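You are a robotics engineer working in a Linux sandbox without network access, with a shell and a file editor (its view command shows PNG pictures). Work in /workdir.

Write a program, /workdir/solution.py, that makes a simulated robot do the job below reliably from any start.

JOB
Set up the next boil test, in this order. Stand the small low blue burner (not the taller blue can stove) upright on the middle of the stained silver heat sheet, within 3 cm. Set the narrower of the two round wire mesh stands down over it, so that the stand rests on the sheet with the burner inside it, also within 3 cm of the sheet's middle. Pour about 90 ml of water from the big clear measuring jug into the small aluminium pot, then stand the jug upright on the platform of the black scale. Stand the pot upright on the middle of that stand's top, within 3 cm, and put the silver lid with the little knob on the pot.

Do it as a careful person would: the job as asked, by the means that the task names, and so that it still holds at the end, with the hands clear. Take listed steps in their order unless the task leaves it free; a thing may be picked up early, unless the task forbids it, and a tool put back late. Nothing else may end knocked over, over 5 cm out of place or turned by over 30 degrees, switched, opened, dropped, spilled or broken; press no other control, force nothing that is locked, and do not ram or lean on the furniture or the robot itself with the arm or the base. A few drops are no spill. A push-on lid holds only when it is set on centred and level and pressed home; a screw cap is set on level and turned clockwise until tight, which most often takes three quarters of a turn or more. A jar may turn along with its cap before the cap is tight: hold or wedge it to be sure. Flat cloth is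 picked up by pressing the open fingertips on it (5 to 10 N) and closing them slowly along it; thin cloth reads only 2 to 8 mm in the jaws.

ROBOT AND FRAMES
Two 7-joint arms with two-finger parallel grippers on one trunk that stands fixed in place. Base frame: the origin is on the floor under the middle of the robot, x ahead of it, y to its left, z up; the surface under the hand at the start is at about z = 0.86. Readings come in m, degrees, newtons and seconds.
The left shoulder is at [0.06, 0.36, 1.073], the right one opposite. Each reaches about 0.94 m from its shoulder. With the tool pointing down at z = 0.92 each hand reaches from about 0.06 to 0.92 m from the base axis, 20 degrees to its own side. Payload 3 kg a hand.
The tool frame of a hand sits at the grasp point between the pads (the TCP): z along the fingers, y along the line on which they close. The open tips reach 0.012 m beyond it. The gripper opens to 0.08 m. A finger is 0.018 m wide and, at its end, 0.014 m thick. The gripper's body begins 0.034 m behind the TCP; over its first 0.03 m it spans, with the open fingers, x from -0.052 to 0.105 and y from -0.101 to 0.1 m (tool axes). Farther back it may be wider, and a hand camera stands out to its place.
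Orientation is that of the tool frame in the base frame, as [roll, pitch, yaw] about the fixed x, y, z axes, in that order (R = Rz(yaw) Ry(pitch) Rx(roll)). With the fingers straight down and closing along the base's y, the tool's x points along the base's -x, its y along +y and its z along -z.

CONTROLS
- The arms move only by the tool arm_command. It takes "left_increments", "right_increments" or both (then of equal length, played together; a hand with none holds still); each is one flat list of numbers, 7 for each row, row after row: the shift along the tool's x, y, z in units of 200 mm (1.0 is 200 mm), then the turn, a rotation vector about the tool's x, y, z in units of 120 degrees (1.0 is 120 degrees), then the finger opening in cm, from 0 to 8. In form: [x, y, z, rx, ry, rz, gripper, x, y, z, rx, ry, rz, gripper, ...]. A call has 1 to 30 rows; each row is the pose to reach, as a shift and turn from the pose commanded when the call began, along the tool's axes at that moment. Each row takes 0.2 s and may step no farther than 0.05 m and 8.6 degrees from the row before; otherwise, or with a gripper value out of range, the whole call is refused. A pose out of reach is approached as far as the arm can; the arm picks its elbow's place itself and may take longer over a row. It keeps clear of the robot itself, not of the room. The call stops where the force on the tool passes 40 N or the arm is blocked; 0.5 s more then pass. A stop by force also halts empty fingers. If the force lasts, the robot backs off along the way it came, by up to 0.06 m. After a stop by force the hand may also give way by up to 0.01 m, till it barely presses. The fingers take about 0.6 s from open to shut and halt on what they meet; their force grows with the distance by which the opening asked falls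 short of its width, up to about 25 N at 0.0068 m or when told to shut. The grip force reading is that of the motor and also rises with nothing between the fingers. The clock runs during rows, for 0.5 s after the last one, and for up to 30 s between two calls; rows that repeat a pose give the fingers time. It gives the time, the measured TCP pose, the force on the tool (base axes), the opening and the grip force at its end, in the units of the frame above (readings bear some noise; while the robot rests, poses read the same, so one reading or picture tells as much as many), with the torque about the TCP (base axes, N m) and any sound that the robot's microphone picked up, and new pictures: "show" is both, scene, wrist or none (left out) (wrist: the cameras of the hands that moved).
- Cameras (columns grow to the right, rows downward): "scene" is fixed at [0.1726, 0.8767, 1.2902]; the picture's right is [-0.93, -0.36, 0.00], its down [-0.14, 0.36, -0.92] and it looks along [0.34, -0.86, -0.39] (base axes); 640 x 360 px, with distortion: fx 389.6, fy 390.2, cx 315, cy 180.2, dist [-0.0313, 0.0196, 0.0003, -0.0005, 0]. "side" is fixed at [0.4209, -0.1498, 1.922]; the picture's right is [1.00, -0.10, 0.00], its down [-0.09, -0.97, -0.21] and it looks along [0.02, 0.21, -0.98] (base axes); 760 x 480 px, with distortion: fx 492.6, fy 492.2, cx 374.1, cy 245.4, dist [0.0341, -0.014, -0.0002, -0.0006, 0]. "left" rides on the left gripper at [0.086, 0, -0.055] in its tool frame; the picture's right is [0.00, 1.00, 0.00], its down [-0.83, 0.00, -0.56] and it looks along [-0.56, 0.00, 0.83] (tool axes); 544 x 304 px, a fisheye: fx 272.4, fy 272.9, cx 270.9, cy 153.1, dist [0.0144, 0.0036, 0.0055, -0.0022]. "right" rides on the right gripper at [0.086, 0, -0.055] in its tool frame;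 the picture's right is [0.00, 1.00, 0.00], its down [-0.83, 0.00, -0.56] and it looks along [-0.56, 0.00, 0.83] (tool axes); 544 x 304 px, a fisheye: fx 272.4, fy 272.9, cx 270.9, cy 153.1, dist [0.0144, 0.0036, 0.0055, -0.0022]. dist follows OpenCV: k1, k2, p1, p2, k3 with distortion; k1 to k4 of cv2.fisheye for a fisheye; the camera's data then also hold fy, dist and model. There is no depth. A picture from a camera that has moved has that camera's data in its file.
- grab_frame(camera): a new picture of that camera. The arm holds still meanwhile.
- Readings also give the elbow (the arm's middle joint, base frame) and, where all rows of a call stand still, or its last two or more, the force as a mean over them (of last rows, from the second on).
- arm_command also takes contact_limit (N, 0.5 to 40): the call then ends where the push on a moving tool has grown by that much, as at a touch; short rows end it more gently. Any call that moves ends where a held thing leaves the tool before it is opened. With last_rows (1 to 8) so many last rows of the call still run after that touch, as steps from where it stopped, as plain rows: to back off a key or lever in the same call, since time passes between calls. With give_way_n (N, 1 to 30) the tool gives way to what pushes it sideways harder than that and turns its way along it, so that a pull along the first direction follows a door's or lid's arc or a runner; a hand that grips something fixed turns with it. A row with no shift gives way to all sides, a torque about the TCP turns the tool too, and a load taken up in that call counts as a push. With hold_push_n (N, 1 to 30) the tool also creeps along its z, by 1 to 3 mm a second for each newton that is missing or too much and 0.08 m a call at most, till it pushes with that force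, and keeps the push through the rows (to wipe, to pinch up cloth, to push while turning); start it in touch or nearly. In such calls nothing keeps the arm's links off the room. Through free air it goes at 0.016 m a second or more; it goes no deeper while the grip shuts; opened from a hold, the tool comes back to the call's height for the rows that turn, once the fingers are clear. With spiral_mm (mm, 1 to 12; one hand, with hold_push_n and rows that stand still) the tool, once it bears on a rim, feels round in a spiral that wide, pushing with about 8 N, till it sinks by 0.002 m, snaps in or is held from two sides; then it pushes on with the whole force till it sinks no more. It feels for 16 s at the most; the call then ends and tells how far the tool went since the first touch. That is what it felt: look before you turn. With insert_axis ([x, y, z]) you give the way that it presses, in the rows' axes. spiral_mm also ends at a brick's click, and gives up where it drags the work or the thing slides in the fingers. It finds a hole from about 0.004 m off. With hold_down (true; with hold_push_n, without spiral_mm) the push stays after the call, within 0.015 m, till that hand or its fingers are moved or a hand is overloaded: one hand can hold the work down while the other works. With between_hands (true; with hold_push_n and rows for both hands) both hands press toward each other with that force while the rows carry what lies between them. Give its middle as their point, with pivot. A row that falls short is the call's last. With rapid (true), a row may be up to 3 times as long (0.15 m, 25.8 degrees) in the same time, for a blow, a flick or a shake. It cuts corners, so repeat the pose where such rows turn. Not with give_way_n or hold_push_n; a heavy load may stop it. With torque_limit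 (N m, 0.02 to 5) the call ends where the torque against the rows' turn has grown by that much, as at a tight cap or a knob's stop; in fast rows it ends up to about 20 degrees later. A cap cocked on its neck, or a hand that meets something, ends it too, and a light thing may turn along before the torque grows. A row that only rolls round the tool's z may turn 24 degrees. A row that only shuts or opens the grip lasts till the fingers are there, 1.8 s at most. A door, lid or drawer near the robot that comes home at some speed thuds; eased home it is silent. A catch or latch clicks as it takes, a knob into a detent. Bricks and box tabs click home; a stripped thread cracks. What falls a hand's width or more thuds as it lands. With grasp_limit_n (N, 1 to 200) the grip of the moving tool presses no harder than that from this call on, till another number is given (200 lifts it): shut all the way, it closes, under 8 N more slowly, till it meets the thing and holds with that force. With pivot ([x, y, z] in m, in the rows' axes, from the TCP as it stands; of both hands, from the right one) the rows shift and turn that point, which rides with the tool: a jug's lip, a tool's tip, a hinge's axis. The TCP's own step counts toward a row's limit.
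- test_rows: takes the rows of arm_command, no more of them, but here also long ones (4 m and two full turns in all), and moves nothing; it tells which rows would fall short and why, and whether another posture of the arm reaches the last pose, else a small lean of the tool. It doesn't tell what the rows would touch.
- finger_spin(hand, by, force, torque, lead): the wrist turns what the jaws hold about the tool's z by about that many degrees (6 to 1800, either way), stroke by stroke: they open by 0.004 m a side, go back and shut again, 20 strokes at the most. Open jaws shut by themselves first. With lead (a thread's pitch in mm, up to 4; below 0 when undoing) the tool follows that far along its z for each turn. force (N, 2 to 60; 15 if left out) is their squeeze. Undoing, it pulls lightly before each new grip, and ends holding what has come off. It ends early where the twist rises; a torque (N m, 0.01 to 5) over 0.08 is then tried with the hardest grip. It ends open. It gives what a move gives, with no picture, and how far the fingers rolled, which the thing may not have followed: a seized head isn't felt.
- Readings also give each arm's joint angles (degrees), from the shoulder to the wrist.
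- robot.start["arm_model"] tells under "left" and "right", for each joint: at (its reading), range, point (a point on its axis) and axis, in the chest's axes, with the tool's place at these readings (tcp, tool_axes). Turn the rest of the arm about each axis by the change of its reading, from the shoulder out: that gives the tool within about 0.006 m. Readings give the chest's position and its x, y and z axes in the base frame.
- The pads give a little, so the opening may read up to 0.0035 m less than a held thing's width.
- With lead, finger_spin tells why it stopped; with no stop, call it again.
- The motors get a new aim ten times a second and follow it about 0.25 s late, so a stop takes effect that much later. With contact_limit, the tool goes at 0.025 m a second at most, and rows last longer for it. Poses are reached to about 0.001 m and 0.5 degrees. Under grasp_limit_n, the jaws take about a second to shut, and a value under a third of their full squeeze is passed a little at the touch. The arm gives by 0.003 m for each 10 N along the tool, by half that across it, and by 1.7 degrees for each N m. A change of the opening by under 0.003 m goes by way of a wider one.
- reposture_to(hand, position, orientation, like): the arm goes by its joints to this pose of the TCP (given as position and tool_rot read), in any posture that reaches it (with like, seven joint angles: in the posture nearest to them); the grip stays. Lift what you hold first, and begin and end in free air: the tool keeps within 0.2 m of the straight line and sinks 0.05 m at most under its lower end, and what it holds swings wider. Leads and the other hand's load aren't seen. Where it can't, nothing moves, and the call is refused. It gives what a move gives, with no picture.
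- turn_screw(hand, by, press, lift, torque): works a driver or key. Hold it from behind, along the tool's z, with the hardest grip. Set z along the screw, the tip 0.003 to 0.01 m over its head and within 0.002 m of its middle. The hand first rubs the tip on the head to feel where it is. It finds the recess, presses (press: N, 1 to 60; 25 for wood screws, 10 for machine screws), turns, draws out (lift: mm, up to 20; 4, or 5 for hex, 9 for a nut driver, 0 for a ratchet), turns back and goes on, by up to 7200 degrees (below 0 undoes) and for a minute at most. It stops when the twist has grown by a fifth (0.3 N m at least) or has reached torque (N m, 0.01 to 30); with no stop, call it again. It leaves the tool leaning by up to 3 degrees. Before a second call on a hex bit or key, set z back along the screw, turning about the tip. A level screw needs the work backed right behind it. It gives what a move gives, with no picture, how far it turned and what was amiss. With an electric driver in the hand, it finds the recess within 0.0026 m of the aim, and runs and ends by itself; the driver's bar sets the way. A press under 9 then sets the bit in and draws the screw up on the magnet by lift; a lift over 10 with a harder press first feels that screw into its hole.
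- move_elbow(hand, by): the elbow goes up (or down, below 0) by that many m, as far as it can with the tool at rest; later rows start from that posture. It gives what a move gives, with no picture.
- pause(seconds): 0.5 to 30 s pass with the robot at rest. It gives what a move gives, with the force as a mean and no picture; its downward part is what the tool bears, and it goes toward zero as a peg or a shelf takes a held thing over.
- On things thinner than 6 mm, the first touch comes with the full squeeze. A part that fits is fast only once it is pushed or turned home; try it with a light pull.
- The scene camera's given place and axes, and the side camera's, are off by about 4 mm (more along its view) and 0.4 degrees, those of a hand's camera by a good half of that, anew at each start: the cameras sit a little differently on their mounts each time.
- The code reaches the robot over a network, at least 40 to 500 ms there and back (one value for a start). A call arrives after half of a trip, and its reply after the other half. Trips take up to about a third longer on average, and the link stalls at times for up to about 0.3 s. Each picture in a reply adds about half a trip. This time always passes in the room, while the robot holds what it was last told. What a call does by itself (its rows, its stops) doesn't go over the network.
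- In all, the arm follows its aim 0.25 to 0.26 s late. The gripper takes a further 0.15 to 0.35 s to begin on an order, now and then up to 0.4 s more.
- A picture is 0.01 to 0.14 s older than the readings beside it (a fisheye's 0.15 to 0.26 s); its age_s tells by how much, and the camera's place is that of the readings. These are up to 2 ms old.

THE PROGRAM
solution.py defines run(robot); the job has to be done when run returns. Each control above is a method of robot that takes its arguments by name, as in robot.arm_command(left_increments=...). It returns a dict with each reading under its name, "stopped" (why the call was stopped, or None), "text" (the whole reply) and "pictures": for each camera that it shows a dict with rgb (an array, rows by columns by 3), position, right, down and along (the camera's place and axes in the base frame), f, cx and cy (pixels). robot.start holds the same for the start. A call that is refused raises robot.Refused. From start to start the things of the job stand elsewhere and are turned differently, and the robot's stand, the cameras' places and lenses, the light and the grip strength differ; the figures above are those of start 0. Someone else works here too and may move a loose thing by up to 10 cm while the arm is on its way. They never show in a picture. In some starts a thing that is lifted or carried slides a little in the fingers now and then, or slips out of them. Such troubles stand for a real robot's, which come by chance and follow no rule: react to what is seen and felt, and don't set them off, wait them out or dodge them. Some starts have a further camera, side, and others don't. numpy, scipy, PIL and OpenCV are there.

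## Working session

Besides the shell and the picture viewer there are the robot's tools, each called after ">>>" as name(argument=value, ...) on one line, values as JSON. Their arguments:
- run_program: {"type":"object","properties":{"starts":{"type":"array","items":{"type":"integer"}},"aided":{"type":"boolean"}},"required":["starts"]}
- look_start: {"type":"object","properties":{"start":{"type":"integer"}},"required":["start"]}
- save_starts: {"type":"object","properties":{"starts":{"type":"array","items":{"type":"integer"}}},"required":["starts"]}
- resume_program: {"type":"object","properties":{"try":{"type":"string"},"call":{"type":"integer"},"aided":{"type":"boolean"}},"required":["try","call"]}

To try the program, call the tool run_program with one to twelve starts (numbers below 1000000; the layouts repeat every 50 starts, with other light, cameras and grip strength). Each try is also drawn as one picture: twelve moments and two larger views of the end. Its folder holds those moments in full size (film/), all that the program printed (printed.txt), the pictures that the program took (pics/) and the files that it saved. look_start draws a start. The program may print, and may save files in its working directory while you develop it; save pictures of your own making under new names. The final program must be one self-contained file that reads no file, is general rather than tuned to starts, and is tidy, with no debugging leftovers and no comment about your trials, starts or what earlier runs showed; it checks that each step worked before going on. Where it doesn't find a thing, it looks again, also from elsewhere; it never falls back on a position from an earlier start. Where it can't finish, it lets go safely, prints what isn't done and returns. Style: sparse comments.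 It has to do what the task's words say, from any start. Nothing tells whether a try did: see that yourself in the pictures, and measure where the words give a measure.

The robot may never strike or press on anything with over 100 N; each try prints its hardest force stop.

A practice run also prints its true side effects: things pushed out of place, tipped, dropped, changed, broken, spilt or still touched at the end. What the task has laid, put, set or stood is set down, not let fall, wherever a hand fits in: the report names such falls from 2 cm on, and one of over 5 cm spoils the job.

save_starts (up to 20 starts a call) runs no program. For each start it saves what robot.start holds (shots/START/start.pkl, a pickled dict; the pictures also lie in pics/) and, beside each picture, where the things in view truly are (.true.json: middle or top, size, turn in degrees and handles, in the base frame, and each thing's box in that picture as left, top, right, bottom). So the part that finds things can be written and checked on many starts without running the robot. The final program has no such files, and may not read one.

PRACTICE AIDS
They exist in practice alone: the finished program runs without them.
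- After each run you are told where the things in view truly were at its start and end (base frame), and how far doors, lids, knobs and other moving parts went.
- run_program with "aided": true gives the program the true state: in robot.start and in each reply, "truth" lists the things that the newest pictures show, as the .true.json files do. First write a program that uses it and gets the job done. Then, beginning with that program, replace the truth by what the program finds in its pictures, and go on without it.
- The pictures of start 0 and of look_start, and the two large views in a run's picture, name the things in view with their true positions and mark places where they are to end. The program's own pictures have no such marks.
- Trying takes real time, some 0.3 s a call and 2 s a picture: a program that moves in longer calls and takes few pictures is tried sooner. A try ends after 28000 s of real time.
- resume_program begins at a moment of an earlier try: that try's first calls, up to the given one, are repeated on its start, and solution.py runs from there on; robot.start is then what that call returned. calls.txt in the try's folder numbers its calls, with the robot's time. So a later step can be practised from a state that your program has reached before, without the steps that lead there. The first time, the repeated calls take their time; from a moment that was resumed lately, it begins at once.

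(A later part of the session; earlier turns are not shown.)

```bash
cd /workdir/dev; cat view.py fit.py eyes.py
```

```text
# Pictures

def blur(image, sigma):
    return cv2.GaussianBlur(image, (0, 0), sigma)


def sample(image, uv):
    """Bilinear look-up of pixel positions of any shape."""
    flat = uv.reshape(-1, 2).astype(np.float32)
    padded = np.resize(flat, (-(-len(flat) // 1024) * 1024, 2)).reshape(-1, 1024, 2)
    values = cv2.remap(image, padded, None, cv2.INTER_LINEAR, borderMode=cv2.BORDER_REPLICATE)
    return values.reshape(-1, *image.shape[2:])[:len(flat)].reshape(uv.shape[:-1] + image.shape[2:])


def tones(picture):
    """Brightness, redness and blueness, on a log scale."""
    logs = np.log(picture['rgb'].astype(np.float32) + 12)
    return blur(logs.mean(2), 0.6), blur(logs[..., 0] - logs[..., 1], 1), blur(logs[..., 2] - logs[..., 1], 1)


class Camera:
    """What is learnt about a wrist camera: the bench's colour in it and its mount's shift (m) and turn (degrees)."""

    def __init__(self, picture):
        light, red, blue = tones(picture)
        wood = red > np.percentile(red, 80)
        self.wood = [np.median(tone[wood]) for tone in (light, red, blue)]
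        self.mount = np.zeros(6)


class View:
    """A wrist camera's picture with its geometry and colour cues."""

    def __init__(self, picture, camera, tool, opening):
        self.picture, self.camera = picture, camera
        self.remount()
        self.light, self.red, self.blue = (tone - wood for tone, wood in zip(tones(picture), camera.wood))
        wireless = cv2.morphologyEx(self.light, cv2.MORPH_CLOSE, np.ones((5, 5)))
        self.wiry = blur(np.minimum(wireless - self.light, 0.06), 2)
        self.solid = blur(cv2.morphologyEx(wireless, cv2.MORPH_GRADIENT, np.ones((5, 5))), 2)
        self.ink = self.red - blur(self.red, 2.5)
        self.colour = np.dstack([self.light, 2 * self.red, 2 * self.blue]) / 0.15
        self.haze = np.dstack([0.15 * self.light, self.red]) / 0.03
        self.tint = self.red / 0.03
        self.free = np.zeros_like(self.light)
        self.free[2:-2, 2:-2] = 1
        profile = ((-0.002, 0.013), (0.015, 0.013), (-0.002, -0.006), (0.026, -0.018), (0.012, -0.034), (0.03, -0.034))
        for side in (-1, 1):
            finger = np.array([(x, side * (opening / 2 + y), z) for x in (-0.011, 0.011) for y, z in profile])
            self.free = self.without(tool[0] + finger @ tool[1].T).free

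    def without(self, points):
        """The same view, blind to what the points enclose."""
        view = copy(self)
        view.free = self.free.copy()
        cv2.fillConvexPoly(view.free, cv2.convexHull(self.project(points).astype(np.int32)), 0)
        return view

    def shows(self, points):
        return sample(self.free, self.project(points)).mean(-1)

    def remount(self):
        axes = np.array([self.picture[k] for k in ('right', 'down', 'along')])
        self.origin = self.picture['position'] + self.camera.mount[:3] @ axes
        self.axes = turn(self.camera.mount[3:], 1) @ axes

    def distort(self, theta):
        return theta * np.polyval([*self.picture['dist'][::-1], 1], theta * theta)

    def project(self, points):
        x, y, z = np.moveaxis((points - self.origin) @ self.axes.T, -1, 0)
        r = np.hypot(x, y) + 1e-9
        scale = self.distort(np.arctan2(r, z)) / r
        c = self.picture
        return np.stack([c['cx'] + c['f'] * x * scale, c['cy'] + c['fy'] * y * scale], -1)

    def on_plane(self, uv, z):
        c = self.picture
        xy = (uv - [c['cx'], c['cy']]) / [c['f'], c['fy']]
        bent = norm(xy) + 1e-9
        theta = bent
        for _ in range(6):
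            theta = theta * bent / self.distort(theta)
        rays = np.concatenate([xy * (np.sin(theta) / bent)[..., None], np.cos(theta)[..., None]], -1) @ self.axes
        return self.origin + rays * ((z - self.origin[2]) / rays[..., 2])[..., None]


def grain_map(view, grid):
    """The bench's grain as seen from straight above, and where the view shows it well."""
    uv = view.project(grid)
    grain = sample(view.light, uv)
    grain = blur(grain, 1.2) - blur(grain, 5)
    grain /= np.sqrt(blur(grain ** 2, 10)) + 0.004
    usable = (sample(view.free, uv) > 0.99) & (norm(grid - view.origin) < 1.7 * (view.origin[2] - TABLE))
    return np.clip(128 + 40 * grain, 0, 255).astype(np.uint8), cv2.erode(usable.astype(np.uint8), np.ones((21, 21)))


def matches(first, second, usable):
    """Places in two maps that show the same speck."""
    def patch(image, place):
        return cv2.getRectSubPix(image, (25, 25), place.tolist())

    a = cv2.goodFeaturesToTrack(first, 300, 0.05, 10, mask=usable, blockSize=13)
    if a is None:
        return np.zeros((2, 0, 2))
    a, b = a[:, 0], cv2.calcOpticalFlowPyrLK(first, second, a, None, winSize=(25, 25), maxLevel=1)[0][:, 0]
    alike = [cv2.matchTemplate(patch(first, p), patch(second, q), cv2.TM_CCOEFF_NORMED)[0, 0] for p, q in zip(a, b)]
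    keep = (np.array(alike) > 0.75) & (norm(a - b) < 12)
    return a[keep], b[keep]


def calibrate(views, height):
    """Corrects the camera's mount so that the bench's grain agrees between its views; height gives the surface."""
    middle = np.mean([v.on_plane(np.array([v.picture['cx'], v.picture['cy']]), TABLE) for v in views], 0)
    span = np.arange(-0.25, 0.25, 0.001)
    grid = middle + np.stack(np.broadcast_arrays(span[None], span[:, None], 0.0), -1)
    maps, usable = zip(*(grain_map(v, grid) for v in views))
    pairs = []
    for i, j in zip(*np.triu_indices(len(views), 1)):
        a, b = (grid[0, 0] + np.pad(0.001 * places, ((0, 0), (0, 1)))
                for places in matches(maps[i], maps[j], usable[i] & usable[j]))
        pairs.append((views[i], views[i].project(a), views[j], views[j].project(b), height(a)))
    doubt = np.repeat([0.002, 0.25], 3)

    def misfit(mount):
        views[0].camera.mount = mount
        for v in views:
            v.remount()
        gaps = [(v.on_plane(p, z) - w.on_plane(q, z))[:, :2].ravel() / 0.0005 for v, p, w, q, z in pairs]
        return np.concatenate([*gaps, mount / doubt])

    mount = np.zeros(6)
    for scale in (4, 0.7):
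        mount = least_squares(misfit, mount, loss='cauchy', f_scale=scale, x_scale=doubt).x
    misfit(mount)


# Models of the things: curves and patches that a picture has to show

@dataclass
class Cue:
    kind: str
    weight: float
    points: np.ndarray
    along: np.ndarray = None
    facing: bool = False


def circle(kind, weight, r, z, arc=None, across=None, count=36):
    """A level ring, or an oval with across; an arc (from, to) is counted from the side nearest the camera."""
    a = np.linspace(*arc, count // 2) if arc else np.arange(count) * 360 / count
    size = np.array([r, across or r, 0])
    return Cue(kind, weight, heading(a) * size + z * UP, heading(a + 90) * size / r, arc is not None)


def lines(kind, weight, ends, count=8):
    ends = np.array(ends, float)
    share = (np.arange(count)[:, None, None] + 0.5) / count
    way = ends[:, 1] - ends[:, 0]
    return Cue(kind, weight, (ends[:, 0] + share * way).reshape(-1, 3), np.tile(way / norm(way)[:, None], (count, 1)))


def both_sides(a, b):
    return [(a, b), (np.multiply(a, [1, -1, 1]), np.multiply(b, [1, -1, 1]))]


def border(corners, z):
    corners = [(x, y, z) for x, y in corners]
    return list(zip(corners, corners[1:] + corners[:1]))


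def graduations(*marks):
    """Level strokes on the jug's wall: (height, from, to), in degrees from its handle."""
    points = [(0.0503 + 0.058 * z) * heading(np.arange(start, end, 2.0)) + z * UP for z, start, end in marks]
    return Cue('ink', 1, np.concatenate(points))


def jug_model(poured):
    level = 0.0438 - 0.000125 * poured
    return [circle('tint', 2, 0.0513, level, count=48), circle('tint', 1, 0.0505, 0.004, (-75, 75)),
            circle('grey', 1, 0.04, level, count=16), circle('faint', 1, 0.0586, 0.145, count=48)]


SHEET_CORNERS = [(-0.119, 0.180), (-0.119, -0.189), (0.118, -0.137), (0.118, -0.022), (0.056, 0.180)]
SCALE_CORNERS = [(0.058, 0.060), (-0.107, 0.060), (-0.107, -0.060), (0.058, -0.060)]
DISPLAY_CORNERS = [(-0.067, 0.026), (-0.091, 0.026), (-0.091, -0.026), (-0.067, -0.026)]
YAW = np.array([0, 0, 0, 1, 0, 0])
PATCHES = ('grey', 'wood', 'blue', 'brown', 'black', 'ink', 'wiry', 'airy')

MODELS = {
    'sheet': [lines('edge', 2, border(SHEET_CORNERS, 0), 12),
              lines('grey', 1, border(np.multiply(SHEET_CORNERS, 0.9), 0)),
              lines('wood', 1, border(np.multiply(SHEET_CORNERS, 1.1), 0))],
    'scale': [lines('edge', 1, border(SCALE_CORNERS, -0.002)), lines('edge', 1, border(DISPLAY_CORNERS, -0.002), 4),
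              lines('grey', 1, border(np.multiply(SCALE_CORNERS, 0.85), 0)),
              lines('wood', 1, border(np.multiply(SCALE_CORNERS, 1.4), -0.018))],
    'burner': [circle('edge', 1.5, 0.0247, 0.0195), circle('edge', 2, 0.0147, 0.022),
               circle('edge', 0.5, 0.0239, 0.001, (-70, 70)), circle('blue', 0.3, 0.0235, 0.008, (-50, 50), count=12),
               circle('black', 0.6, 0.010, 0.021, count=10), circle('grey', 0.5, 0.020, 0.021, count=12)],
    'lid': [circle('edge', 2.5, 0.0337, 0.0032), circle('edge', 0.7, 0.0068, 0.0193, (70, 290)),
            circle('grey', 0.7, 0.027, 0.004, count=16), circle('brown', 1, 0.003, 0.02, count=6)],
    'pot': [circle('bright', 2, 0.0322, 0.058, count=60), circle('brink', 2.5, 0.0313, 0.058, count=60),
            circle('edge', 0.5, 0.0321, 0.0003, (-70, 70)), circle('grey', 1, 0.025, 0.058, count=12)],
    'stand': [circle('line', 1, 0.0351, 0.0007, across=0.0274, count=48),
              circle('line', 1, 0.0346, 0.0123, across=0.0270, count=48),
              circle('line', 1, 0.0340, 0.0240, across=0.0269, count=48),
              circle('line', 1, 0.0335, 0.0357, across=0.0267, count=48),
              *(circle(kind, 0.7, 0.03, z, count=10) for kind in ('wiry', 'airy') for z in (0.008, 0.028))],
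    'jug': jug_model(0),
}
HANDLES = {
    'pot': [lines('edge', 1, both_sides((0.035, 0.0044, 0.0453), (0.0477, 0.0044, 0.0414))),
            lines('edge', 1, both_sides((0.0477, 0.0044, 0.0414), (0.0498, 0.0044, 0.0253))),
            lines('edge', 0.5, both_sides((0.0498, 0.0044, 0.0253), (0.035, 0.0044, 0.0189)))],
    'jug': [lines('haze', 2, both_sides((0.060, 0.0115, 0.134), (0.090, 0.0115, 0.134))),
            lines('haze', 1, both_sides((0.0914, 0.0115, 0.10), (0.0904, 0.0111, 0.04))),
            lines('haze', 1, both_sides((0.1007, 0.0097, 0.12), (0.0985, 0.0086, 0.04))),
            lines('faint', 1, both_sides((-0.070, 0.006, 0.145), (-0.048, 0.034, 0.145))),
            graduations(*((z, -111, -93) for z in (0.0677, 0.095, 0.1212)),
                        *((z, -111, -100) for z in (0.0527, 0.0815, 0.1085))),
            graduations((0.0677, -90, -77), (0.095, -90, -77), (0.1212, -90, -67))],
}


def response(view, kind, uv, across):
    """How well the picture shows the cue at these pixels, from 0 to 1."""
    if kind in ('grey', 'wood'):
        grey = np.clip(-sample(view.red, uv) / 0.12 - 0.8, 0, 1)
        return grey if kind == 'grey' else 1 - grey
    if kind == 'blue':
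        return np.clip(sample(view.blue, uv) / 0.25 - 1, 0, 1)
    if kind == 'brown':
        return np.clip(-sample(view.blue, uv) / 0.1 - 0.3, 0, 1)
    if kind == 'black':
        return np.clip(-sample(view.light, uv) / 0.4 - 0.7, 0, 1)
    if kind == 'ink':
        return np.clip(sample(view.ink, uv) / 0.02, 0, 1)
    if kind == 'wiry':
        return np.clip(sample(view.wiry, uv) / 0.015, 0, 1)
    if kind == 'airy':
        return np.clip(1.5 - sample(view.solid, uv) / 0.2, 0, 1)
    lengthwise = across[..., ::-1] * [1, -1]
    if kind in ('edge', 'haze', 'tint'):
        image = {'edge': view.colour, 'haze': view.haze, 'tint': view.tint}[kind]
        step, rough = (norm(np.atleast_3d(sample(image, uv + d) - sample(image, uv - d))) for d in (across, lengthwise))
        value = np.maximum(step - rough, 0)
    elif kind == 'brink':
        value = np.maximum(sample(view.light, uv - across) - sample(view.light, uv + across), 0) / 0.1
    else:
        image = {'bright': view.light, 'line': -view.light, 'faint': view.light - 3 * view.red}[kind]
        middle = sample(image, uv)
        a, b, c, d = (middle - sample(image, uv + k * way) for way in (across, lengthwise) for k in (-1.6, 1.6))
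        value = np.maximum(a + b - (0.5 if kind == 'bright' else 1) * abs(a - b) - 0.5 * abs(c + d), 0) / 0.04
    return value / (1 + value)


def score(views, cues, poses, reach=1.0):
    """Geometric mean of the cues' responses for each pose: x, y, z, yaw, and leans about x and y."""
    lean = Rotation.from_rotvec(np.pad(poses[:, 4:], ((0, 0), (0, 1))), degrees=True).as_matrix()
    total = 0
    for cue in cues:
        shown, seen = 0.008, 0.08
        for view in views:
            yaw = azimuth(np.einsum('kji,kj->ki', lean, view.origin - poses[:, :3])) if cue.facing else poses[:, 3]
            upright = np.stack([heading(yaw), heading(yaw + 90), np.broadcast_to(UP, (len(poses), 3))], 1)
            axes = upright @ lean.transpose(0, 2, 1)
            points = poses[:, None, :3] + cue.points @ axes
            uv = view.project(points)
            across = None
            if cue.kind not in PATCHES:
                way = view.project(points + 1e-4 * cue.along @ axes) - uv
                across = reach * way[..., ::-1] * [1, -1] / (norm(way)[..., None] + 1e-12)
            visible = sample(view.free, uv)
            shown += (visible * response(view, cue.kind, uv, across)).mean(1)
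            seen += visible.mean(1)
        total += cue.weight * np.log(shown / seen + 0.03)
    return np.exp(total / sum(cue.weight for cue in cues))


def refine(views, cues, pose, spread, rounds=10, pull=0.0):
    """Best pose near the given one, and its score; spread is the doubt in its numbers, pull holds it near."""
    random = np.random.default_rng(0)
    free = np.flatnonzero(spread)
    cover = np.diag(np.square(spread)[free])
    best = np.array(pose, float)
    for k in range(rounds):
        poses = np.tile(best, (60 * len(free) + (500 if k == 0 else 0), 1))
        poses[1:, free] = random.multivariate_normal(best[free], cover, len(poses) - 1)
        scores = score(views, cues, poses, 2.0 if k < 2 else 1.4)
        scores *= np.exp(-pull * np.square((poses - pose)[:, free] / np.take(spread, free)).sum(1))
        top = poses[np.argsort(-scores)[:6 * len(free)]]
        gaps = (top - top[0])[:, free]
        best, cover = top[0], 0.25 * cover + 0.75 * gaps.T @ gaps / len(gaps)
    return best, scores.max()


SCANS = {'sheet': (0.02, 15, 360), 'scale': (0.012, 15, 360), 'stand': (0.003, 30, 180), 'burner': (0.004, 1, 1),
         'lid': (0.003, 1, 1), 'pot': (0.004, 1, 1), 'jug': (0.005, 1, 1)}


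def detect(views, cues, scan, spots):
    """Best pose of the thing near any of the spots, and its score."""
    step, turn_step, period = scan
    poses = np.concatenate([np.pad(spots, ((0, 0), (0, 3))) + yaw * YAW for yaw in range(0, period, turn_step)])
    patches = [c for c in cues if c.kind in PATCHES]
    rough = np.concatenate([score(views, patches, part) for part in np.array_split(poses, len(poses) // 5000 + 1)])
    poses = poses[np.argsort(-rough)[:max(3000, len(poses) // 20)]]
    spread = np.array([0.6 * step, 0.6 * step, 0, 0.5 * turn_step * (period > 1), 0, 0])
    poses = poses[np.argsort(-score(views, cues, poses, 2.0))[:200]]
    poses = np.tile(poses, (10, 1)) + 0.7 * spread * np.random.default_rng(0).normal(size=(10 * len(poses), 6))
    poses = poses[np.argsort(-score(views, cues, poses, 2.0))]
    found = []
    while len(poses) and len(found) < 3:
        found.append(refine(views, cues, poses[0], 0.7 * spread, 7))
        poses = poses[norm(poses[:, :2] - poses[0, :2]) > 0.015]
    return max(found, key=lambda f: f[1])


# Finding things

SURE = {'sheet': 0.7, 'scale': 0.7, 'burner': 0.57, 'lid': 0.6, 'pot': 0.55, 'stand': 0.44, 'jug': 0.49}
BENCH = np.array([[0.15, -0.6], [0.92, 0.65]])


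def around(point, reach):
    return point[:2] + np.array([[-reach], [reach]])


class Eyes:
    def __init__(self, robot):
        self.robot = robot
        self.cameras = {}
        self.models = dict(MODELS)
        self.sheet = None

    def view(self, arm, picture=None):
        if picture is None:
            arm.pause(0.5)
            picture = self.robot.grab_frame(camera=arm.side)['pictures'][arm.side]
        if arm.side not in self.cameras:
            self.cameras[arm.side] = Camera(picture)
        return View(picture, self.cameras[arm.side], arm.measured(), arm.read('opening'))

    def inset(self, points):
        """How far the points lie inside the sheet's border."""
        corners = np.pad(SHEET_CORNERS, ((0, 0), (0, 1))) @ self.sheet.axes.T + self.sheet.base
        polygon = corners[:, :2].astype(np.float32)
        return np.array([cv2.pointPolygonTest(polygon, (float(p[0]), float(p[1])), True) for p in points])

    def surface(self, points):
        return np.where(self.inset(points) > 0, SHEET, TABLE)

    def fit(self, views, thing, spread, pull=0.0):
        pose, sure = refine(views, self.models[thing.name], thing.pose, spread, pull=pull)
        return posed(thing.name, pose), sure

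    def confirm(self, views, thing, strict=0.8, trust=1.4):
        """The thing, if it is at about the place expected."""
        spin = {'stand': 6, 'sheet': 2, 'scale': 2}.get(thing.name, 0)
        seen, sure = self.fit(views, thing, [0.003, 0.003, 0, spin, 0, 0])
        if sure > strict * SURE[thing.name] and apart(seen.base, thing.base) < 0.008:
            return self.orient(views, seen, trust)
        return None

    def seek(self, views, name, area=BENCH, yaw=0.0, strict=1.0):
        """The thing, wherever it stands within the area and in good sight of a view."""
        z = {'sheet': SHEET, 'scale': PLATFORM}.get(name, TABLE + 0.001)
        spots = np.stack(np.meshgrid(*(np.arange(*span, SCANS[name][0]) for span in area.T), z), -1).reshape(-1, 3)
        _, r, h = COLUMNS[name][0]
        hull = spots[:, None] + np.concatenate([ring(r, 0, 6), ring(r, h, 6)])
        spots = spots[np.any([(v.shows(hull) > 0.7) & (norm(spots - v.origin) < 0.6) for v in views], 0)]
        if not len(spots):
            return None
        pose = detect(views, self.models[name], SCANS[name], spots)[0]
        if name in HANDLES:
            pose[3] = yaw
        if name not in ('sheet', 'scale'):
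            pose[2] = self.surface([pose])[0]
        return self.confirm(views, posed(name, pose), strict, trust=1)

    def orient(self, views, thing, trust):
        """Turns the thing to where its handle shows; trust favours the heading that it is thought to have."""
        if thing.name not in HANDLES:
            return thing
        if thing.name == 'pot':
            views = [v.without(thing.base + ring(0.0345, 0.058)) for v in views]
        turns = np.arange(-180, 180, 1.0)
        poses = thing.pose + np.outer(turns, YAW)
        scores = score(views, HANDLES[thing.name], poses, 1.4)
        best = np.argmax(scores * np.where(abs(turns) < 20, trust, 1))
        return posed(thing.name, poses[best]) if scores[best] > (0.27 if thing.name == 'pot' else 0.2) else thing

    def held(self, view, thing):
        """The thing as it hangs in the hand; it counts as sunk or leaning only if that fits clearly better."""
        spin = 3 * (thing.name == 'stand')
        fits = [self.fit([view], replace(thing, base=thing.base - sunk * UP), [0.002, 0.002, 0.003, spin, 0, 0], 0.008)
                for sunk in (0, 0.011, 0.022)]
        if thing.name != 'jug':
            fits.append(self.fit([view], fits[0][0], [0.004, 0.004, 0.005, spin, 5, 5], 0.002))
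        seen, sure = max(fits, key=lambda fit: fit[1] * (1.18 if fit is fits[0] else 1))
        return seen if sure > 0.8 * SURE[thing.name] else None

    def bare(self, views, spots):
        """Which spots some view shows as empty wood."""
        poses = np.pad(spots, ((0, 0), (0, 3)))
        patch = Cue('wood', 1, np.concatenate([ring(r, 0, 16) for r in (0.015, 0.03, 0.045)]))
        return np.max([score([v], [patch], poses) for v in views], 0) > 0.93
```

```bash
cd /workdir/dev; cat aid.py; cat mk.sh sm.sh lib.py ed.py; ls /workdir; ls /workdir/*/ | head -80
```

```text
import pickle, time, traceback, sys
NAMES = {'burner': 'small blue burner', 'stand': 'small mesh pot stand', 'pot': 'aluminium pot', 'lid': 'aluminium pot lid', 'jug': 'water jug', 'scale': 'scale platform', 'sheet': 'aluminium heat sheet'}
T0 = time.time(); LOG = []; CALLS = []; NOW = [0.0]; DBG = []; TRUTH = {}; FRESH = set(); JOB = []
np.set_printoptions(precision=1, suppress=True, linewidth=200)
def debug(*a):
    DBG.append('%.0f/%.0f ' % (NOW[0], time.time() - T0) + ' '.join(str(x) for x in a))
def true_pose(T, name):
    t = T[NAMES[name]]
    if name == 'scale': return np.array([*t['top'], t['yaw'] + 90, 0, 0])
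    if name == 'sheet': return np.array([t['centre'][0] + 0.001, t['centre'][1] + 0.0055, SHEET, t['yaw'] + 90, 0, 0])
    hh = {'burner': 0.011, 'lid': 0.0105, 'pot': 0.0293, 'stand': 0.0183, 'jug': 0.0723}[name]
    b = at(t['centre'], t['centre'][2] - hh); yaw = t['yaw']
    if name == 'jug': b = b - 0.0145 * heading(yaw)
    if name == 'pot': b = b - 0.0051 * heading(yaw + 90) - 0.0018 * heading(yaw); yaw += 125
    return np.array([*b, yaw, 0, 0])
def err(t):
    if NAMES[t.name] not in TRUTH: return f'at {t.base * 1000} {t.yaw:.0f}'
    e = t.pose - true_pose(TRUTH, t.name)
    return f"err {e[:3] * 1000}" + (f" {wrap(e[3], 180 if t.name == 'stand' else 360):.0f}d" if t.name not in ('burner', 'lid') else '') + f" tilt {TRUTH[NAMES[t.name]].get('tilt')}" + ('' if NAMES[t.name] in FRESH else ' STALE')
class Spy:
    def __init__(s, robot): s._r = robot; s.start = robot.start; s.Refused = robot.Refused
    def __getattr__(s, k):
        f = getattr(s._r, k)
        def g(**kw):
            rep = f(**kw)
            if 'time' in rep: NOW[0] = rep['time']
            CALLS.append((k, kw, {a: b for a, b in rep.items() if a != 'pictures'}))
            if rep.get('stopped') and 'as much as was asked' not in rep['stopped']: debug('STOP', rep['stopped'])
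            if 'out of reach' in rep.get('text', '') and k != 'test_rows': debug('REACH', rep['text'][:200].replace('\n', ' '))
            if 'sound' in rep.get('text', ''): debug('SOUND', [l for l in rep['text'].split('\n') if 'sound' in l])
            if kw.get('hold_push_n'): debug('PUSH', kw['hold_push_n'], rep['left_position'], rep['left_wrist_force'], [(t['centre'], t.get('tilt')) for t in rep.get('truth') or [] if t['name'] in (NAMES['lid'], NAMES['pot'], NAMES['stand'])])
            if k == 'grab_frame' and rep.get('truth'):
                now = {t['name']: t for t in rep['truth']}; FRESH.clear(); FRESH.update(now)
                mine = [NAMES[a.load.name] for a in (JOB[0].left, JOB[0].right) if a.load]
                for n, t in now.items():
                    if n in TRUTH and 'centre' in t and norm(np.subtract(t['centre'], TRUTH[n]['centre'])[:2]) > 0.003 and n not in mine:
                        debug('   MOVED', n, TRUTH[n]['centre'], '->', t['centre'], t['yaw'], t.get('tilt'))
                TRUTH.update(now)
            return rep
        return g
def hook(cls, name, before=None, after=None):
    f = getattr(cls, name)
    def g(self, *a, **k):
        if before: before(self, *a, **k)
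        r = f(self, *a, **k)
        if after: after(r, self, *a, **k)
        return r
    setattr(cls, name, g)
def on_view(v, eyes, arm, picture=None):
    f = sys._getframe(2); tag = f.f_code.co_name + '<' + f.f_back.f_code.co_name + '<' + f.f_back.f_back.f_code.co_name
    J = JOB[0]
    LOG.append(dict(tag=tag, cam=arm.side, pic=v.picture, state={k: x for k, x in arm.reading.items() if k not in ('pictures', 'text', 'truth')}, truth=dict(TRUTH), now=list(FRESH), t=NOW[0],
                    load=arm.load and (arm.load.name, arm.carried().pose), things={n: t.pose for n, t in J.things.items()}, water=J.water))
    debug('pic', len(LOG) - 1, tag)
hook(Eyes, 'view', after=on_view)
hook(Eyes, 'fit', after=lambda r, e, views, t, sp, pull=0: debug('  fit', t.name, f'{r[1]:.2f}', 'shift', (r[0].base - t.base) * 1000, err(r[0]) if not (t.name in HANDLES) else err(r[0]), r[0].lean if sp[4] else ''))
hook(Eyes, 'orient', after=lambda r, e, views, t, trust: t.name in HANDLES and abs(wrap(r.yaw - t.yaw)) > 3 and debug('  orient', t.name, f'{t.yaw:.0f}->{r.yaw:.0f}', err(r)))
hook(Eyes, 'seek', before=lambda e, views, n, *a, **k: debug('  seek', n))
hook(Job, 'gauge', after=lambda r, j: debug('gauge', round(j.water, 1)))
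hook(Arm, 'weigh', after=lambda r, a, s: debug('weigh', s, r))
hook(Arm, 'fingers', after=lambda r, a, o, *f: debug('fingers', o, a.read('opening'), a.load and err(a.carried())))
hook(Job, 'recover', before=lambda j, regrip: debug('SETBACK', sys.exc_info()[1], 'REGRIP' * regrip))
hook(Job, 'splash', after=lambda r, j, p, a: debug('splashed to', round(r, 2), 'goal', round(a, 2)))
for _n in ('survey', 'search', 'move_aside', 'place_burner', 'place_stand', 'pour', 'place_jug', 'place_pot', 'place_lid'):
    hook(Job, _n, before=lambda j, *a, _n=_n: debug('==', _n, *a))
hook(Job, 'set_down', before=lambda j, arm, base, yaw, **k: debug('set_down', arm.load.name, base * 1000, round(yaw)))
_run = globals().get('run')
def run(robot):
    robot = Spy(robot); TRUTH.update({t['name']: t for t in robot.start.get('truth') or []})
    hook(Job, '__init__', after=lambda r, j, rb: JOB.append(j))
    try:
        _run(robot) if _run else Job(robot).work()
    except Exception:
        debug(traceback.format_exc()); print(traceback.format_exc()[-150:])
    debug('end', 'water', round(JOB[0].water, 1), 'setbacks', [d.split(' ', 2)[2][:60] for d in DBG if 'SETBACK' in d])
    pickle.dump((LOG, {s: (c.mount, c.wood) for s, c in JOB[0].eyes.cameras.items()}), open('log.pkl', 'wb')); pickle.dump(CALLS, open('calls.pkl', 'wb')); open('dbg.txt', 'w').write('\n'.join(DBG) + '\n')
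    print(DBG[-1][:200])
#!/bin/bash
cd /workdir/dev
cat core.py view.py fit.py eyes.py job.py "$@" > ../solution.py
python3 -c "import sys; sys.path.insert(0,'/workdir'); import solution" && python3 -m pyflakes ../solution.py 2>/dev/null | head; wc -l ../solution.py
#!/bin/bash
# short digest of runs
for d in /workdir/runs/$1*; do echo -n "# ${d##*/} "; grep -E "MOVED|SETBACK|STOP|REACH|SOUND|Error|gauge|splashed|== search" $d/dbg.txt | grep -v "MOVED.*, 0.9[0-9]*\] ->" | sed 's#/[0-9]* # #; s/splashed to/@/; s/ goal.*//; s/gauge //' | cut -c1-${2:-130} | tr '\n' ';'; grep "fit lid" $d/dbg.txt | tail -1 | sed 's/.*err/ lid err/'; done
import sys, pickle, glob, os
_D='/workdir/dev/'
for _f in ('core.py','view.py','fit.py','eyes.py','job.py'):
    exec(compile(open(_D+_f).read(),_f,'exec'))
from mont import mont
def load(run):
    L,C=pickle.load(open(glob.glob(f'/workdir/runs/{run}/log.pkl')[0],'rb'))
    cams={}
    for s,(m,w) in C.items():
        c=Camera.__new__(Camera); c.mount=m; c.wood=w; cams[s]=c
    for l in L: l['camera']=cams[l['cam']]
    return L
def mk(l):
    s=l['state']; h=l['cam']
    tool=(np.array(s[h+'_position']),Rotation.from_euler('xyz',s[h+'_tool_rot'],degrees=True).as_matrix())
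    return View(l['pic'],l['camera'],tool,s[h+'_opening'])
def zoom(v,centre,half_px=80,k=4,curves=(),img=None,txt=''):
    c=v.project(np.asarray(centre)); x0=int(c[0]-half_px); y0=int(c[1]-half_px)
    M=np.array([[k,0,-k*x0],[0,k,-k*y0]],float)
    im=cv2.warpAffine(v.picture['rgb'][...,::-1].copy() if img is None else img,M,(int(2*half_px*k),int(2*half_px*k)),flags=cv2.INTER_CUBIC)
    cols=[(0,255,0),(0,0,255),(255,255,0),(0,255,255),(255,0,255),(255,128,0)]
    for i,P in enumerate(curves):
        for p in (v.project(P)-[x0,y0])*k: cv2.circle(im,(int(round(p[0])),int(round(p[1]))),1,cols[i%6],-1)
    cv2.putText(im,txt,(3,12),0,0.45,(0,255,255))
    return im
NAMES = {'burner': 'small blue burner', 'stand': 'small mesh pot stand', 'pot': 'aluminium pot', 'lid': 'aluminium pot lid', 'jug': 'water jug', 'scale': 'scale platform','sheet':'aluminium heat sheet'}
def true_pose(T,name):
    t=T[NAMES[name]]
    if name=='scale': return np.array([*t['top'],t['yaw']+90,0,0])
    if name=='sheet': return np.array([t['centre'][0]+0.001,t['centre'][1]+0.0055,SHEET,t['yaw']+90,0,0])
    hh={'burner':0.011,'lid':0.0105,'pot':0.0293,'stand':0.0183,'jug':0.0723}[name]
    b=at(t['centre'],t['centre'][2]-hh); yaw=t['yaw']
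    for z in (TABLE,SHEET,PLATFORM):
        if abs(b[2]-z)<0.0009: b[2]=z
    if name=='jug': b=b-0.0145*heading(yaw)
    if name=='pot': b=b-0.0051*heading(yaw+90)-0.0018*heading(yaw); yaw+=125
    return np.array([*b,yaw,0,0])
def model_pts(v,cues,pose):
    out=[]
    lean=turn([pose[4],pose[5],0],1)
    for c in cues:
        if c.kind in PATCHES: continue
        yaw=azimuth(lean.T@(v.origin-pose[:3])) if c.facing else pose[3]
        out.append(pose[:3]+c.points@(lean@turn(UP,yaw)).T)
    return out
def bgr(l): return l['pic']['rgb'][...,::-1].copy()
np.set_printoptions(precision=2,suppress=True,linewidth=200)
def edit(f,*pairs):
    s=open(f).read()
    for a,b in pairs:
        assert s.count(a)==1,(f,a,s.count(a))
        s=s.replace(a,b)
    open(f,'w').write(s)
def cut(f,a,b,new):
    s=open(f).read(); i=s.index(a); j=s.index(b,i); open(f,'w').write(s[:i]+new+s[j:])
dev
m.png
m2.png
pics
runs
shots
solution.py
start0
t2.py
tab.py
/workdir/dev/:
A.pkl
aid.py
b1.py
b2.py
b3.py
b4.py
b5.py
b6.py
b7.py
base.py
cands.pkl
col.py
core.py
e1.py
e2.py
e3.py
e4.py
e5.py
e6.py
e7.py
e8.py
ed.py
eyes.py
fault.py
fault2.py
fault3.py
fit.py
geo.py
job.py
lib.py
ls.py
m1.py
m2.py
m3.py
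mk.sh
mont.py
mounts.pkl
old
p1.py
p10.py
p11.py
p12.py
p13.py
p14.py
p15.py
p16.py
p17.py
p18.py
p19.py
p2.py
p20.py
p21.py
p22.py
p23.py
p24.py
p25.py
p26.py
p3.py
p4.py
p5.py
p6.py
p7.py
p8.py
p9.py
s1.png
s1.py
sm.sh
t1.py
t10.py
t11.py
t12.py
t13.py
t14.py
t2.py
t3.py
t4.py
t5.py
t6.py
t7.py
```

```bash
cd /workdir/runs; ls | tail -14; ls 033*86* 033*86*/film; grep -n -A40 "== place_lid" 033*_86*/dbg.txt | cut -c1-260 | head -60
```

```text
031_start86
032_start129
032_start75
032_start82
033_start100
033_start112
033_start116
033_start118
033_start131
033_start54
033_start86
033_start87
033_start88
033_start89
033_start86:
calls.pkl
calls.txt
dbg.txt
film
film.png
log.pkl
pics
printed.txt
solution.py

033_start86/film:
00_0s.png
01_29s.png
02_76s.png
03_96s.png
04_120s.png
05_143s.png
06_180s.png
07_215s.png
08_326s.png
09_404s.png
10_529s.png
11_601s.pnggrep: 033*_86*/dbg.txt: No such file or directory
```

```bash
cd /workdir/runs; for d in 028* 033* 027* 031* 032*; do echo "$d $(grep PUSH $d/dbg.txt | tail -1 | cut -d' ' -f3- | cut -c1-230) || $(grep 'fit lid' $d/dbg.txt | tail -1 | cut -d' ' -f4- | cut -c1-100)"; done
```

```text
028_start60 2 [0.6356, 0.1798, 0.9766] [0.2, -0.7, 2.9] [([0.636, 0.178, 0.88], 0), ([0.642, 0.18, 0.927], 0), ([0.636, 0.18, 0.966], 2)] || fit lid 0.70 shift [0.9 1.1 0. ] err [0.5 0.2 0.5] tilt 2 
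028_start61 2 [0.6866, 0.2276, 0.9776] [0.7, 0.0, 2.1] [([0.684, 0.228, 0.88], 0), ([0.69, 0.228, 0.927], 0), ([0.685, 0.228, 0.966], 3)] || fit lid 0.70 shift [-0.9  0.6  0. ] err [-0.8  0.9  0.5] tilt 3 
028_start62 2 [0.6902, 0.1722, 0.9783] [-0.2, 0.1, 2.3] [([0.686, 0.176, 0.88], 0), ([0.694, 0.173, 0.927], 0), ([0.689, 0.173, 0.966], 2)] || fit lid 0.69 shift [-0.6  1.5  0. ] err [-0.3  0.6  0.5] tilt 2 
028_start63 2 [0.6883, 0.1283, 0.9793] [-0.8, -1.1, 1.5] [([0.687, 0.13, 0.88], 0), ([0.692, 0.128, 0.927], 0), ([0.687, 0.128, 0.966], 3)] || fit lid 0.75 shift [-1.2  0.4  0. ] err [-0.5  0.7  0.5] tilt 3 
028_start66 2 [0.6908, 0.1799, 0.9788] [-0.5, -0.5, 3.2] [([0.688, 0.177, 0.88], 0), ([0.696, 0.176, 0.927], 0), ([0.692, 0.18, 0.966], 3)] || fit lid 0.71 shift [-0.   1.5  0. ] err [-0.3  1.1  0.5] tilt 3 
028_start67 2 [0.7348, 0.1289, 0.9784] [0.1, -0.8, 1.5] [([0.735, 0.132, 0.88], 0), ([0.736, 0.124, 0.927], 0), ([0.733, 0.129, 0.966], 2)] || fit lid 0.73 shift [-0.5  0.8  0. ] err [1.6 0.2 0.5] tilt 2 
028_start68 2 [0.7356, 0.1829, 0.9782] [0.1, -0.5, 2.4] [([0.733, 0.183, 0.88], 0), ([0.739, 0.186, 0.927], 0), ([0.734, 0.184, 0.966], 3)] || fit lid 0.72 shift [-0.6  0.8  0. ] err [0.9 0.4 0.5] tilt 3 
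028_start69 2 [0.6871, 0.1285, 0.9781] [-0.3, 0.0, 2.7] [([0.689, 0.132, 0.88], 0), ([0.693, 0.128, 0.927], 0), ([0.687, 0.128, 0.966], 2)] || fit lid 0.71 shift [-0.9 -0.5  0. ] err [-0.2 -0.3  0.5] tilt 3 
028_start75 2 [0.7366, 0.2277, 0.9781] [0.7, -0.2, 1.5] [([0.736, 0.231, 0.88], 0), ([0.741, 0.228, 0.927], 0), ([0.735, 0.228, 0.966], 3)] || fit lid 0.75 shift [-1.9  0.4  0. ] err [0.2 0.4 0.5] tilt 3 
028_start77 2 [0.6848, 0.2289, 0.9784] [0.1, -0.9, 2.3] [([0.684, 0.229, 0.88], 0), ([0.689, 0.231, 0.927], 0), ([0.684, 0.229, 0.966], 3)] || fit lid 0.74 shift [-1.9  1.   0. ] err [-0.8  0.2  0.5] tilt 3 
028_start78 2 [0.7377, 0.2269, 0.9774] [-0.5, -0.3, 2.7] [([0.735, 0.227, 0.88], 0), ([0.742, 0.228, 0.928], 0), ([0.736, 0.228, 0.966], 3)] || fit lid 0.67 shift [-1.6  1.2  0. ] err [-0.3  1.3  0.5] tilt 4 
028_start79 2 [0.6852, 0.0786, 0.9783] [-0.3, -0.1, 2.9] [([0.686, 0.082, 0.88], 0), ([0.69, 0.079, 0.927], 0), ([0.684, 0.079, 0.966], 3)] || fit lid 0.71 shift [-2.2  1.5  0. ] err [0.2 0.8 0.5] tilt 3 
033_start100 2 [0.6851, 0.1778, 0.9783] [0.0, -0.2, 0.7] [([0.684, 0.176, 0.88], 0), ([0.691, 0.178, 0.927], 0), ([0.685, 0.178, 0.966], 1)] || fit lid 0.71 shift [-0.7  0.1  0. ] err [-0.3  0.1  0.5] tilt 1 
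033_start112 2 [0.6883, 0.1772, 0.9784] [0.5, -0.3, 2.1] [([0.687, 0.178, 0.88], 0), ([0.693, 0.178, 0.928], 0), ([0.688, 0.178, 0.966], 2)] || fit lid 0.65 shift [1.1 0.  0. ] err [0.3 1.  0.5] tilt 2 
033_start116 2 [0.6881, 0.1784, 0.9782] [-0.7, 0.9, 2.4] [([0.688, 0.181, 0.88], 0), ([0.692, 0.175, 0.927], 0), ([0.688, 0.179, 0.966], 2)] || fit lid 0.69 shift [0.5 0.6 0. ] err [ 0.6 -0.2  0.5] tilt 2 
033_start118 2 [0.7385, 0.1807, 0.9785] [0.2, -1.5, 2.8] [([0.736, 0.179, 0.88], 0), ([0.742, 0.183, 0.928], 0), ([0.738, 0.181, 0.966], 3)] || fit lid 0.70 shift [-1.7  1.4  0. ] err [-0.9  1.1  0.5] tilt 3 
033_start131 2 [0.6327, 0.1767, 0.9779] [0.0, 0.6, 2.2] [([0.633, 0.18, 0.88], 0), ([0.637, 0.178, 0.927], 0), ([0.632, 0.177, 0.966], 3)] || fit lid 0.70 shift [-1.4  2.4  0. ] err [-0.7  0.8  0.5] tilt 3 
033_start54 2 [0.7333, 0.174, 0.9784] [-0.2, -0.4, 1.8] [([0.736, 0.177, 0.88], 0), ([0.739, 0.171, 0.927], 0), ([0.735, 0.174, 0.966], 2)] || fit lid 0.72 shift [-1.9  0.7  0. ] err [-0.2  0.6  0.5] tilt 3 
033_start86 2 [0.6824, 0.1277, 0.9782] [0.8, 0.0, 0.9] [([0.686, 0.128, 0.88], 0), ([0.69, 0.127, 0.928], 0), ([0.681, 0.129, 0.967], 4)] || fit lid 0.62 shift [-1.7  0.5  0. ] err [ 1.1 -0.6 -0.5] tilt 5 
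033_start87 2 [0.6839, 0.2287, 0.9784] [-0.1, -1.3, 0.9] [([0.684, 0.229, 0.88], 0), ([0.689, 0.229, 0.928], 0), ([0.683, 0.229, 0.966], 2)] || fit lid 0.73 shift [-0.4 -0.1  0. ] err [0.3 0.8 0.5] tilt 2 
033_start88 2 [0.6863, 0.179, 0.9786] [0.2, 0.6, 2.9] [([0.685, 0.18, 0.88], 0), ([0.691, 0.18, 0.927], 0), ([0.686, 0.18, 0.966], 3)] || fit lid 0.66 shift [-0.   0.2  0. ] err [-0.1 -0.1  0.5] tilt 3 
033_start89 2 [0.6871, 0.1774, 0.9766] [1.2, -1.1, 3.2] [([0.687, 0.177, 0.88], 0), ([0.692, 0.177, 0.927], 0), ([0.686, 0.177, 0.966], 3)] || fit lid 0.68 shift [-1.5  0.4  0. ] err [-0.4  1.1  0.5] tilt 3 
027_start51 2 [0.7366, 0.1797, 0.9791] [1.6, -0.3, 1.4] [([0.735, 0.177, 0.88], 0), ([0.742, 0.18, 0.928], 0), ([0.736, 0.18, 0.966], 2)] || fit lid 0.73 shift [0.1 1.3 0. ] err [0.7 0.9 0.5] tilt 3 
027_start54 2 [0.7367, 0.177, 0.9779] [0.4, 0.3, 1.8] [([0.734, 0.178, 0.88], 0), ([0.741, 0.174, 0.927], 0), ([0.736, 0.177, 0.966], 4)] || fit lid 0.72 shift [-1.5  0.8  0. ] err [-0.   0.5  0.5] tilt 3 
027_start57 2 [0.7366, 0.1291, 0.9789] [0.0, 0.5, 2.4] [([0.736, 0.129, 0.88], 0), ([0.742, 0.129, 0.927], 0), ([0.736, 0.129, 0.966], 1)] || fit lid 0.74 shift [-0.8  1.1  0. ] err [-0.3  0.5  0.5] tilt 1 
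027_start58 2 [0.6848, 0.2296, 0.9779] [-0.1, -0.5, 1.6] [([0.685, 0.232, 0.88], 0), ([0.689, 0.229, 0.927], 0), ([0.684, 0.23, 0.966], 1)] || fit lid 0.75 shift [0.1 0.3 0. ] err [0.9 0.5 0.5] tilt 1 
027_start59 2 [0.6351, 0.1272, 0.9799] [-0.4, -0.5, 1.4] [([0.634, 0.129, 0.88], 0), ([0.64, 0.127, 0.927], 0), ([0.634, 0.127, 0.966], 1)] || fit lid 0.74 shift [-1.2  0.4  0. ] err [0.4 0.9 0.5] tilt 2 
027_start76 2 [0.6362, 0.1793, 0.9791] [-0.1, -0.7, 2.7] [([0.635, 0.178, 0.88], 0), ([0.64, 0.179, 0.927], 0), ([0.634, 0.179, 0.966], 3)] || fit lid 0.72 shift [-1.8  0.2  0. ] err [-0.7 -0.3  0.5] tilt 3 
031_start82 2 [0.6883, 0.1766, 0.9792] [-0.2, -0.4, 2.8] [([0.686, 0.176, 0.88], 0), ([0.692, 0.172, 0.928], 0), ([0.688, 0.176, 0.966], 2)] || fit lid 0.68 shift [-0.3  0.3  0. ] err [-0.1  0.3  0.5] tilt 2 
031_start85 2 [0.7355, 0.23, 0.9779] [-0.3, -1.2, 2.1] [([0.735, 0.231, 0.88], 0), ([0.74, 0.23, 0.928], 0), ([0.735, 0.23, 0.966], 3)] || fit lid 0.67 shift [ 0.5 -0.1  0. ] err [-0.4  0.6  0.5] tilt 3 
031_start86 2 [0.6854, 0.1294, 0.9798] [-1.1, -0.9, 2.5] [([0.683, 0.139, 0.88], 0), ([0.69, 0.129, 0.927], 0), ([0.685, 0.129, 0.966], 4)] || fit lid 0.67 shift [-0.8  0.2  0. ] err [-0.3  0.8  0.5] tilt 2 
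032_start129 2 [0.6875, 0.0773, 0.9797] [0.3, -0.2, 2.0] [([0.687, 0.078, 0.88], 0), ([0.692, 0.078, 0.927], 0), ([0.687, 0.078, 0.966], 3)] || fit lid 0.70 shift [-0.6  0.   0. ] err [0.5 1.1 0.5] tilt 3 
032_start75 2 [0.7351, 0.2266, 0.9786] [0.0, -1.0, 0.2] [([0.734, 0.224, 0.88], 0), ([0.74, 0.227, 0.928], 0), ([0.734, 0.227, 0.966], 2)] || fit lid 0.74 shift [-0.4 -0.9  0. ] err [1.1 0.6 0.5] tilt 2 
032_start82 2 [0.6837, 0.1788, 0.9787] [0.0, -0.3, 2.4] [([0.684, 0.179, 0.88], 0), ([0.689, 0.18, 0.928], 0), ([0.683, 0.179, 0.966], 3)] || fit lid 0.69 shift [-2.8  0.1  0. ] err [-1.2  0.2  0.5] tilt 3 
```

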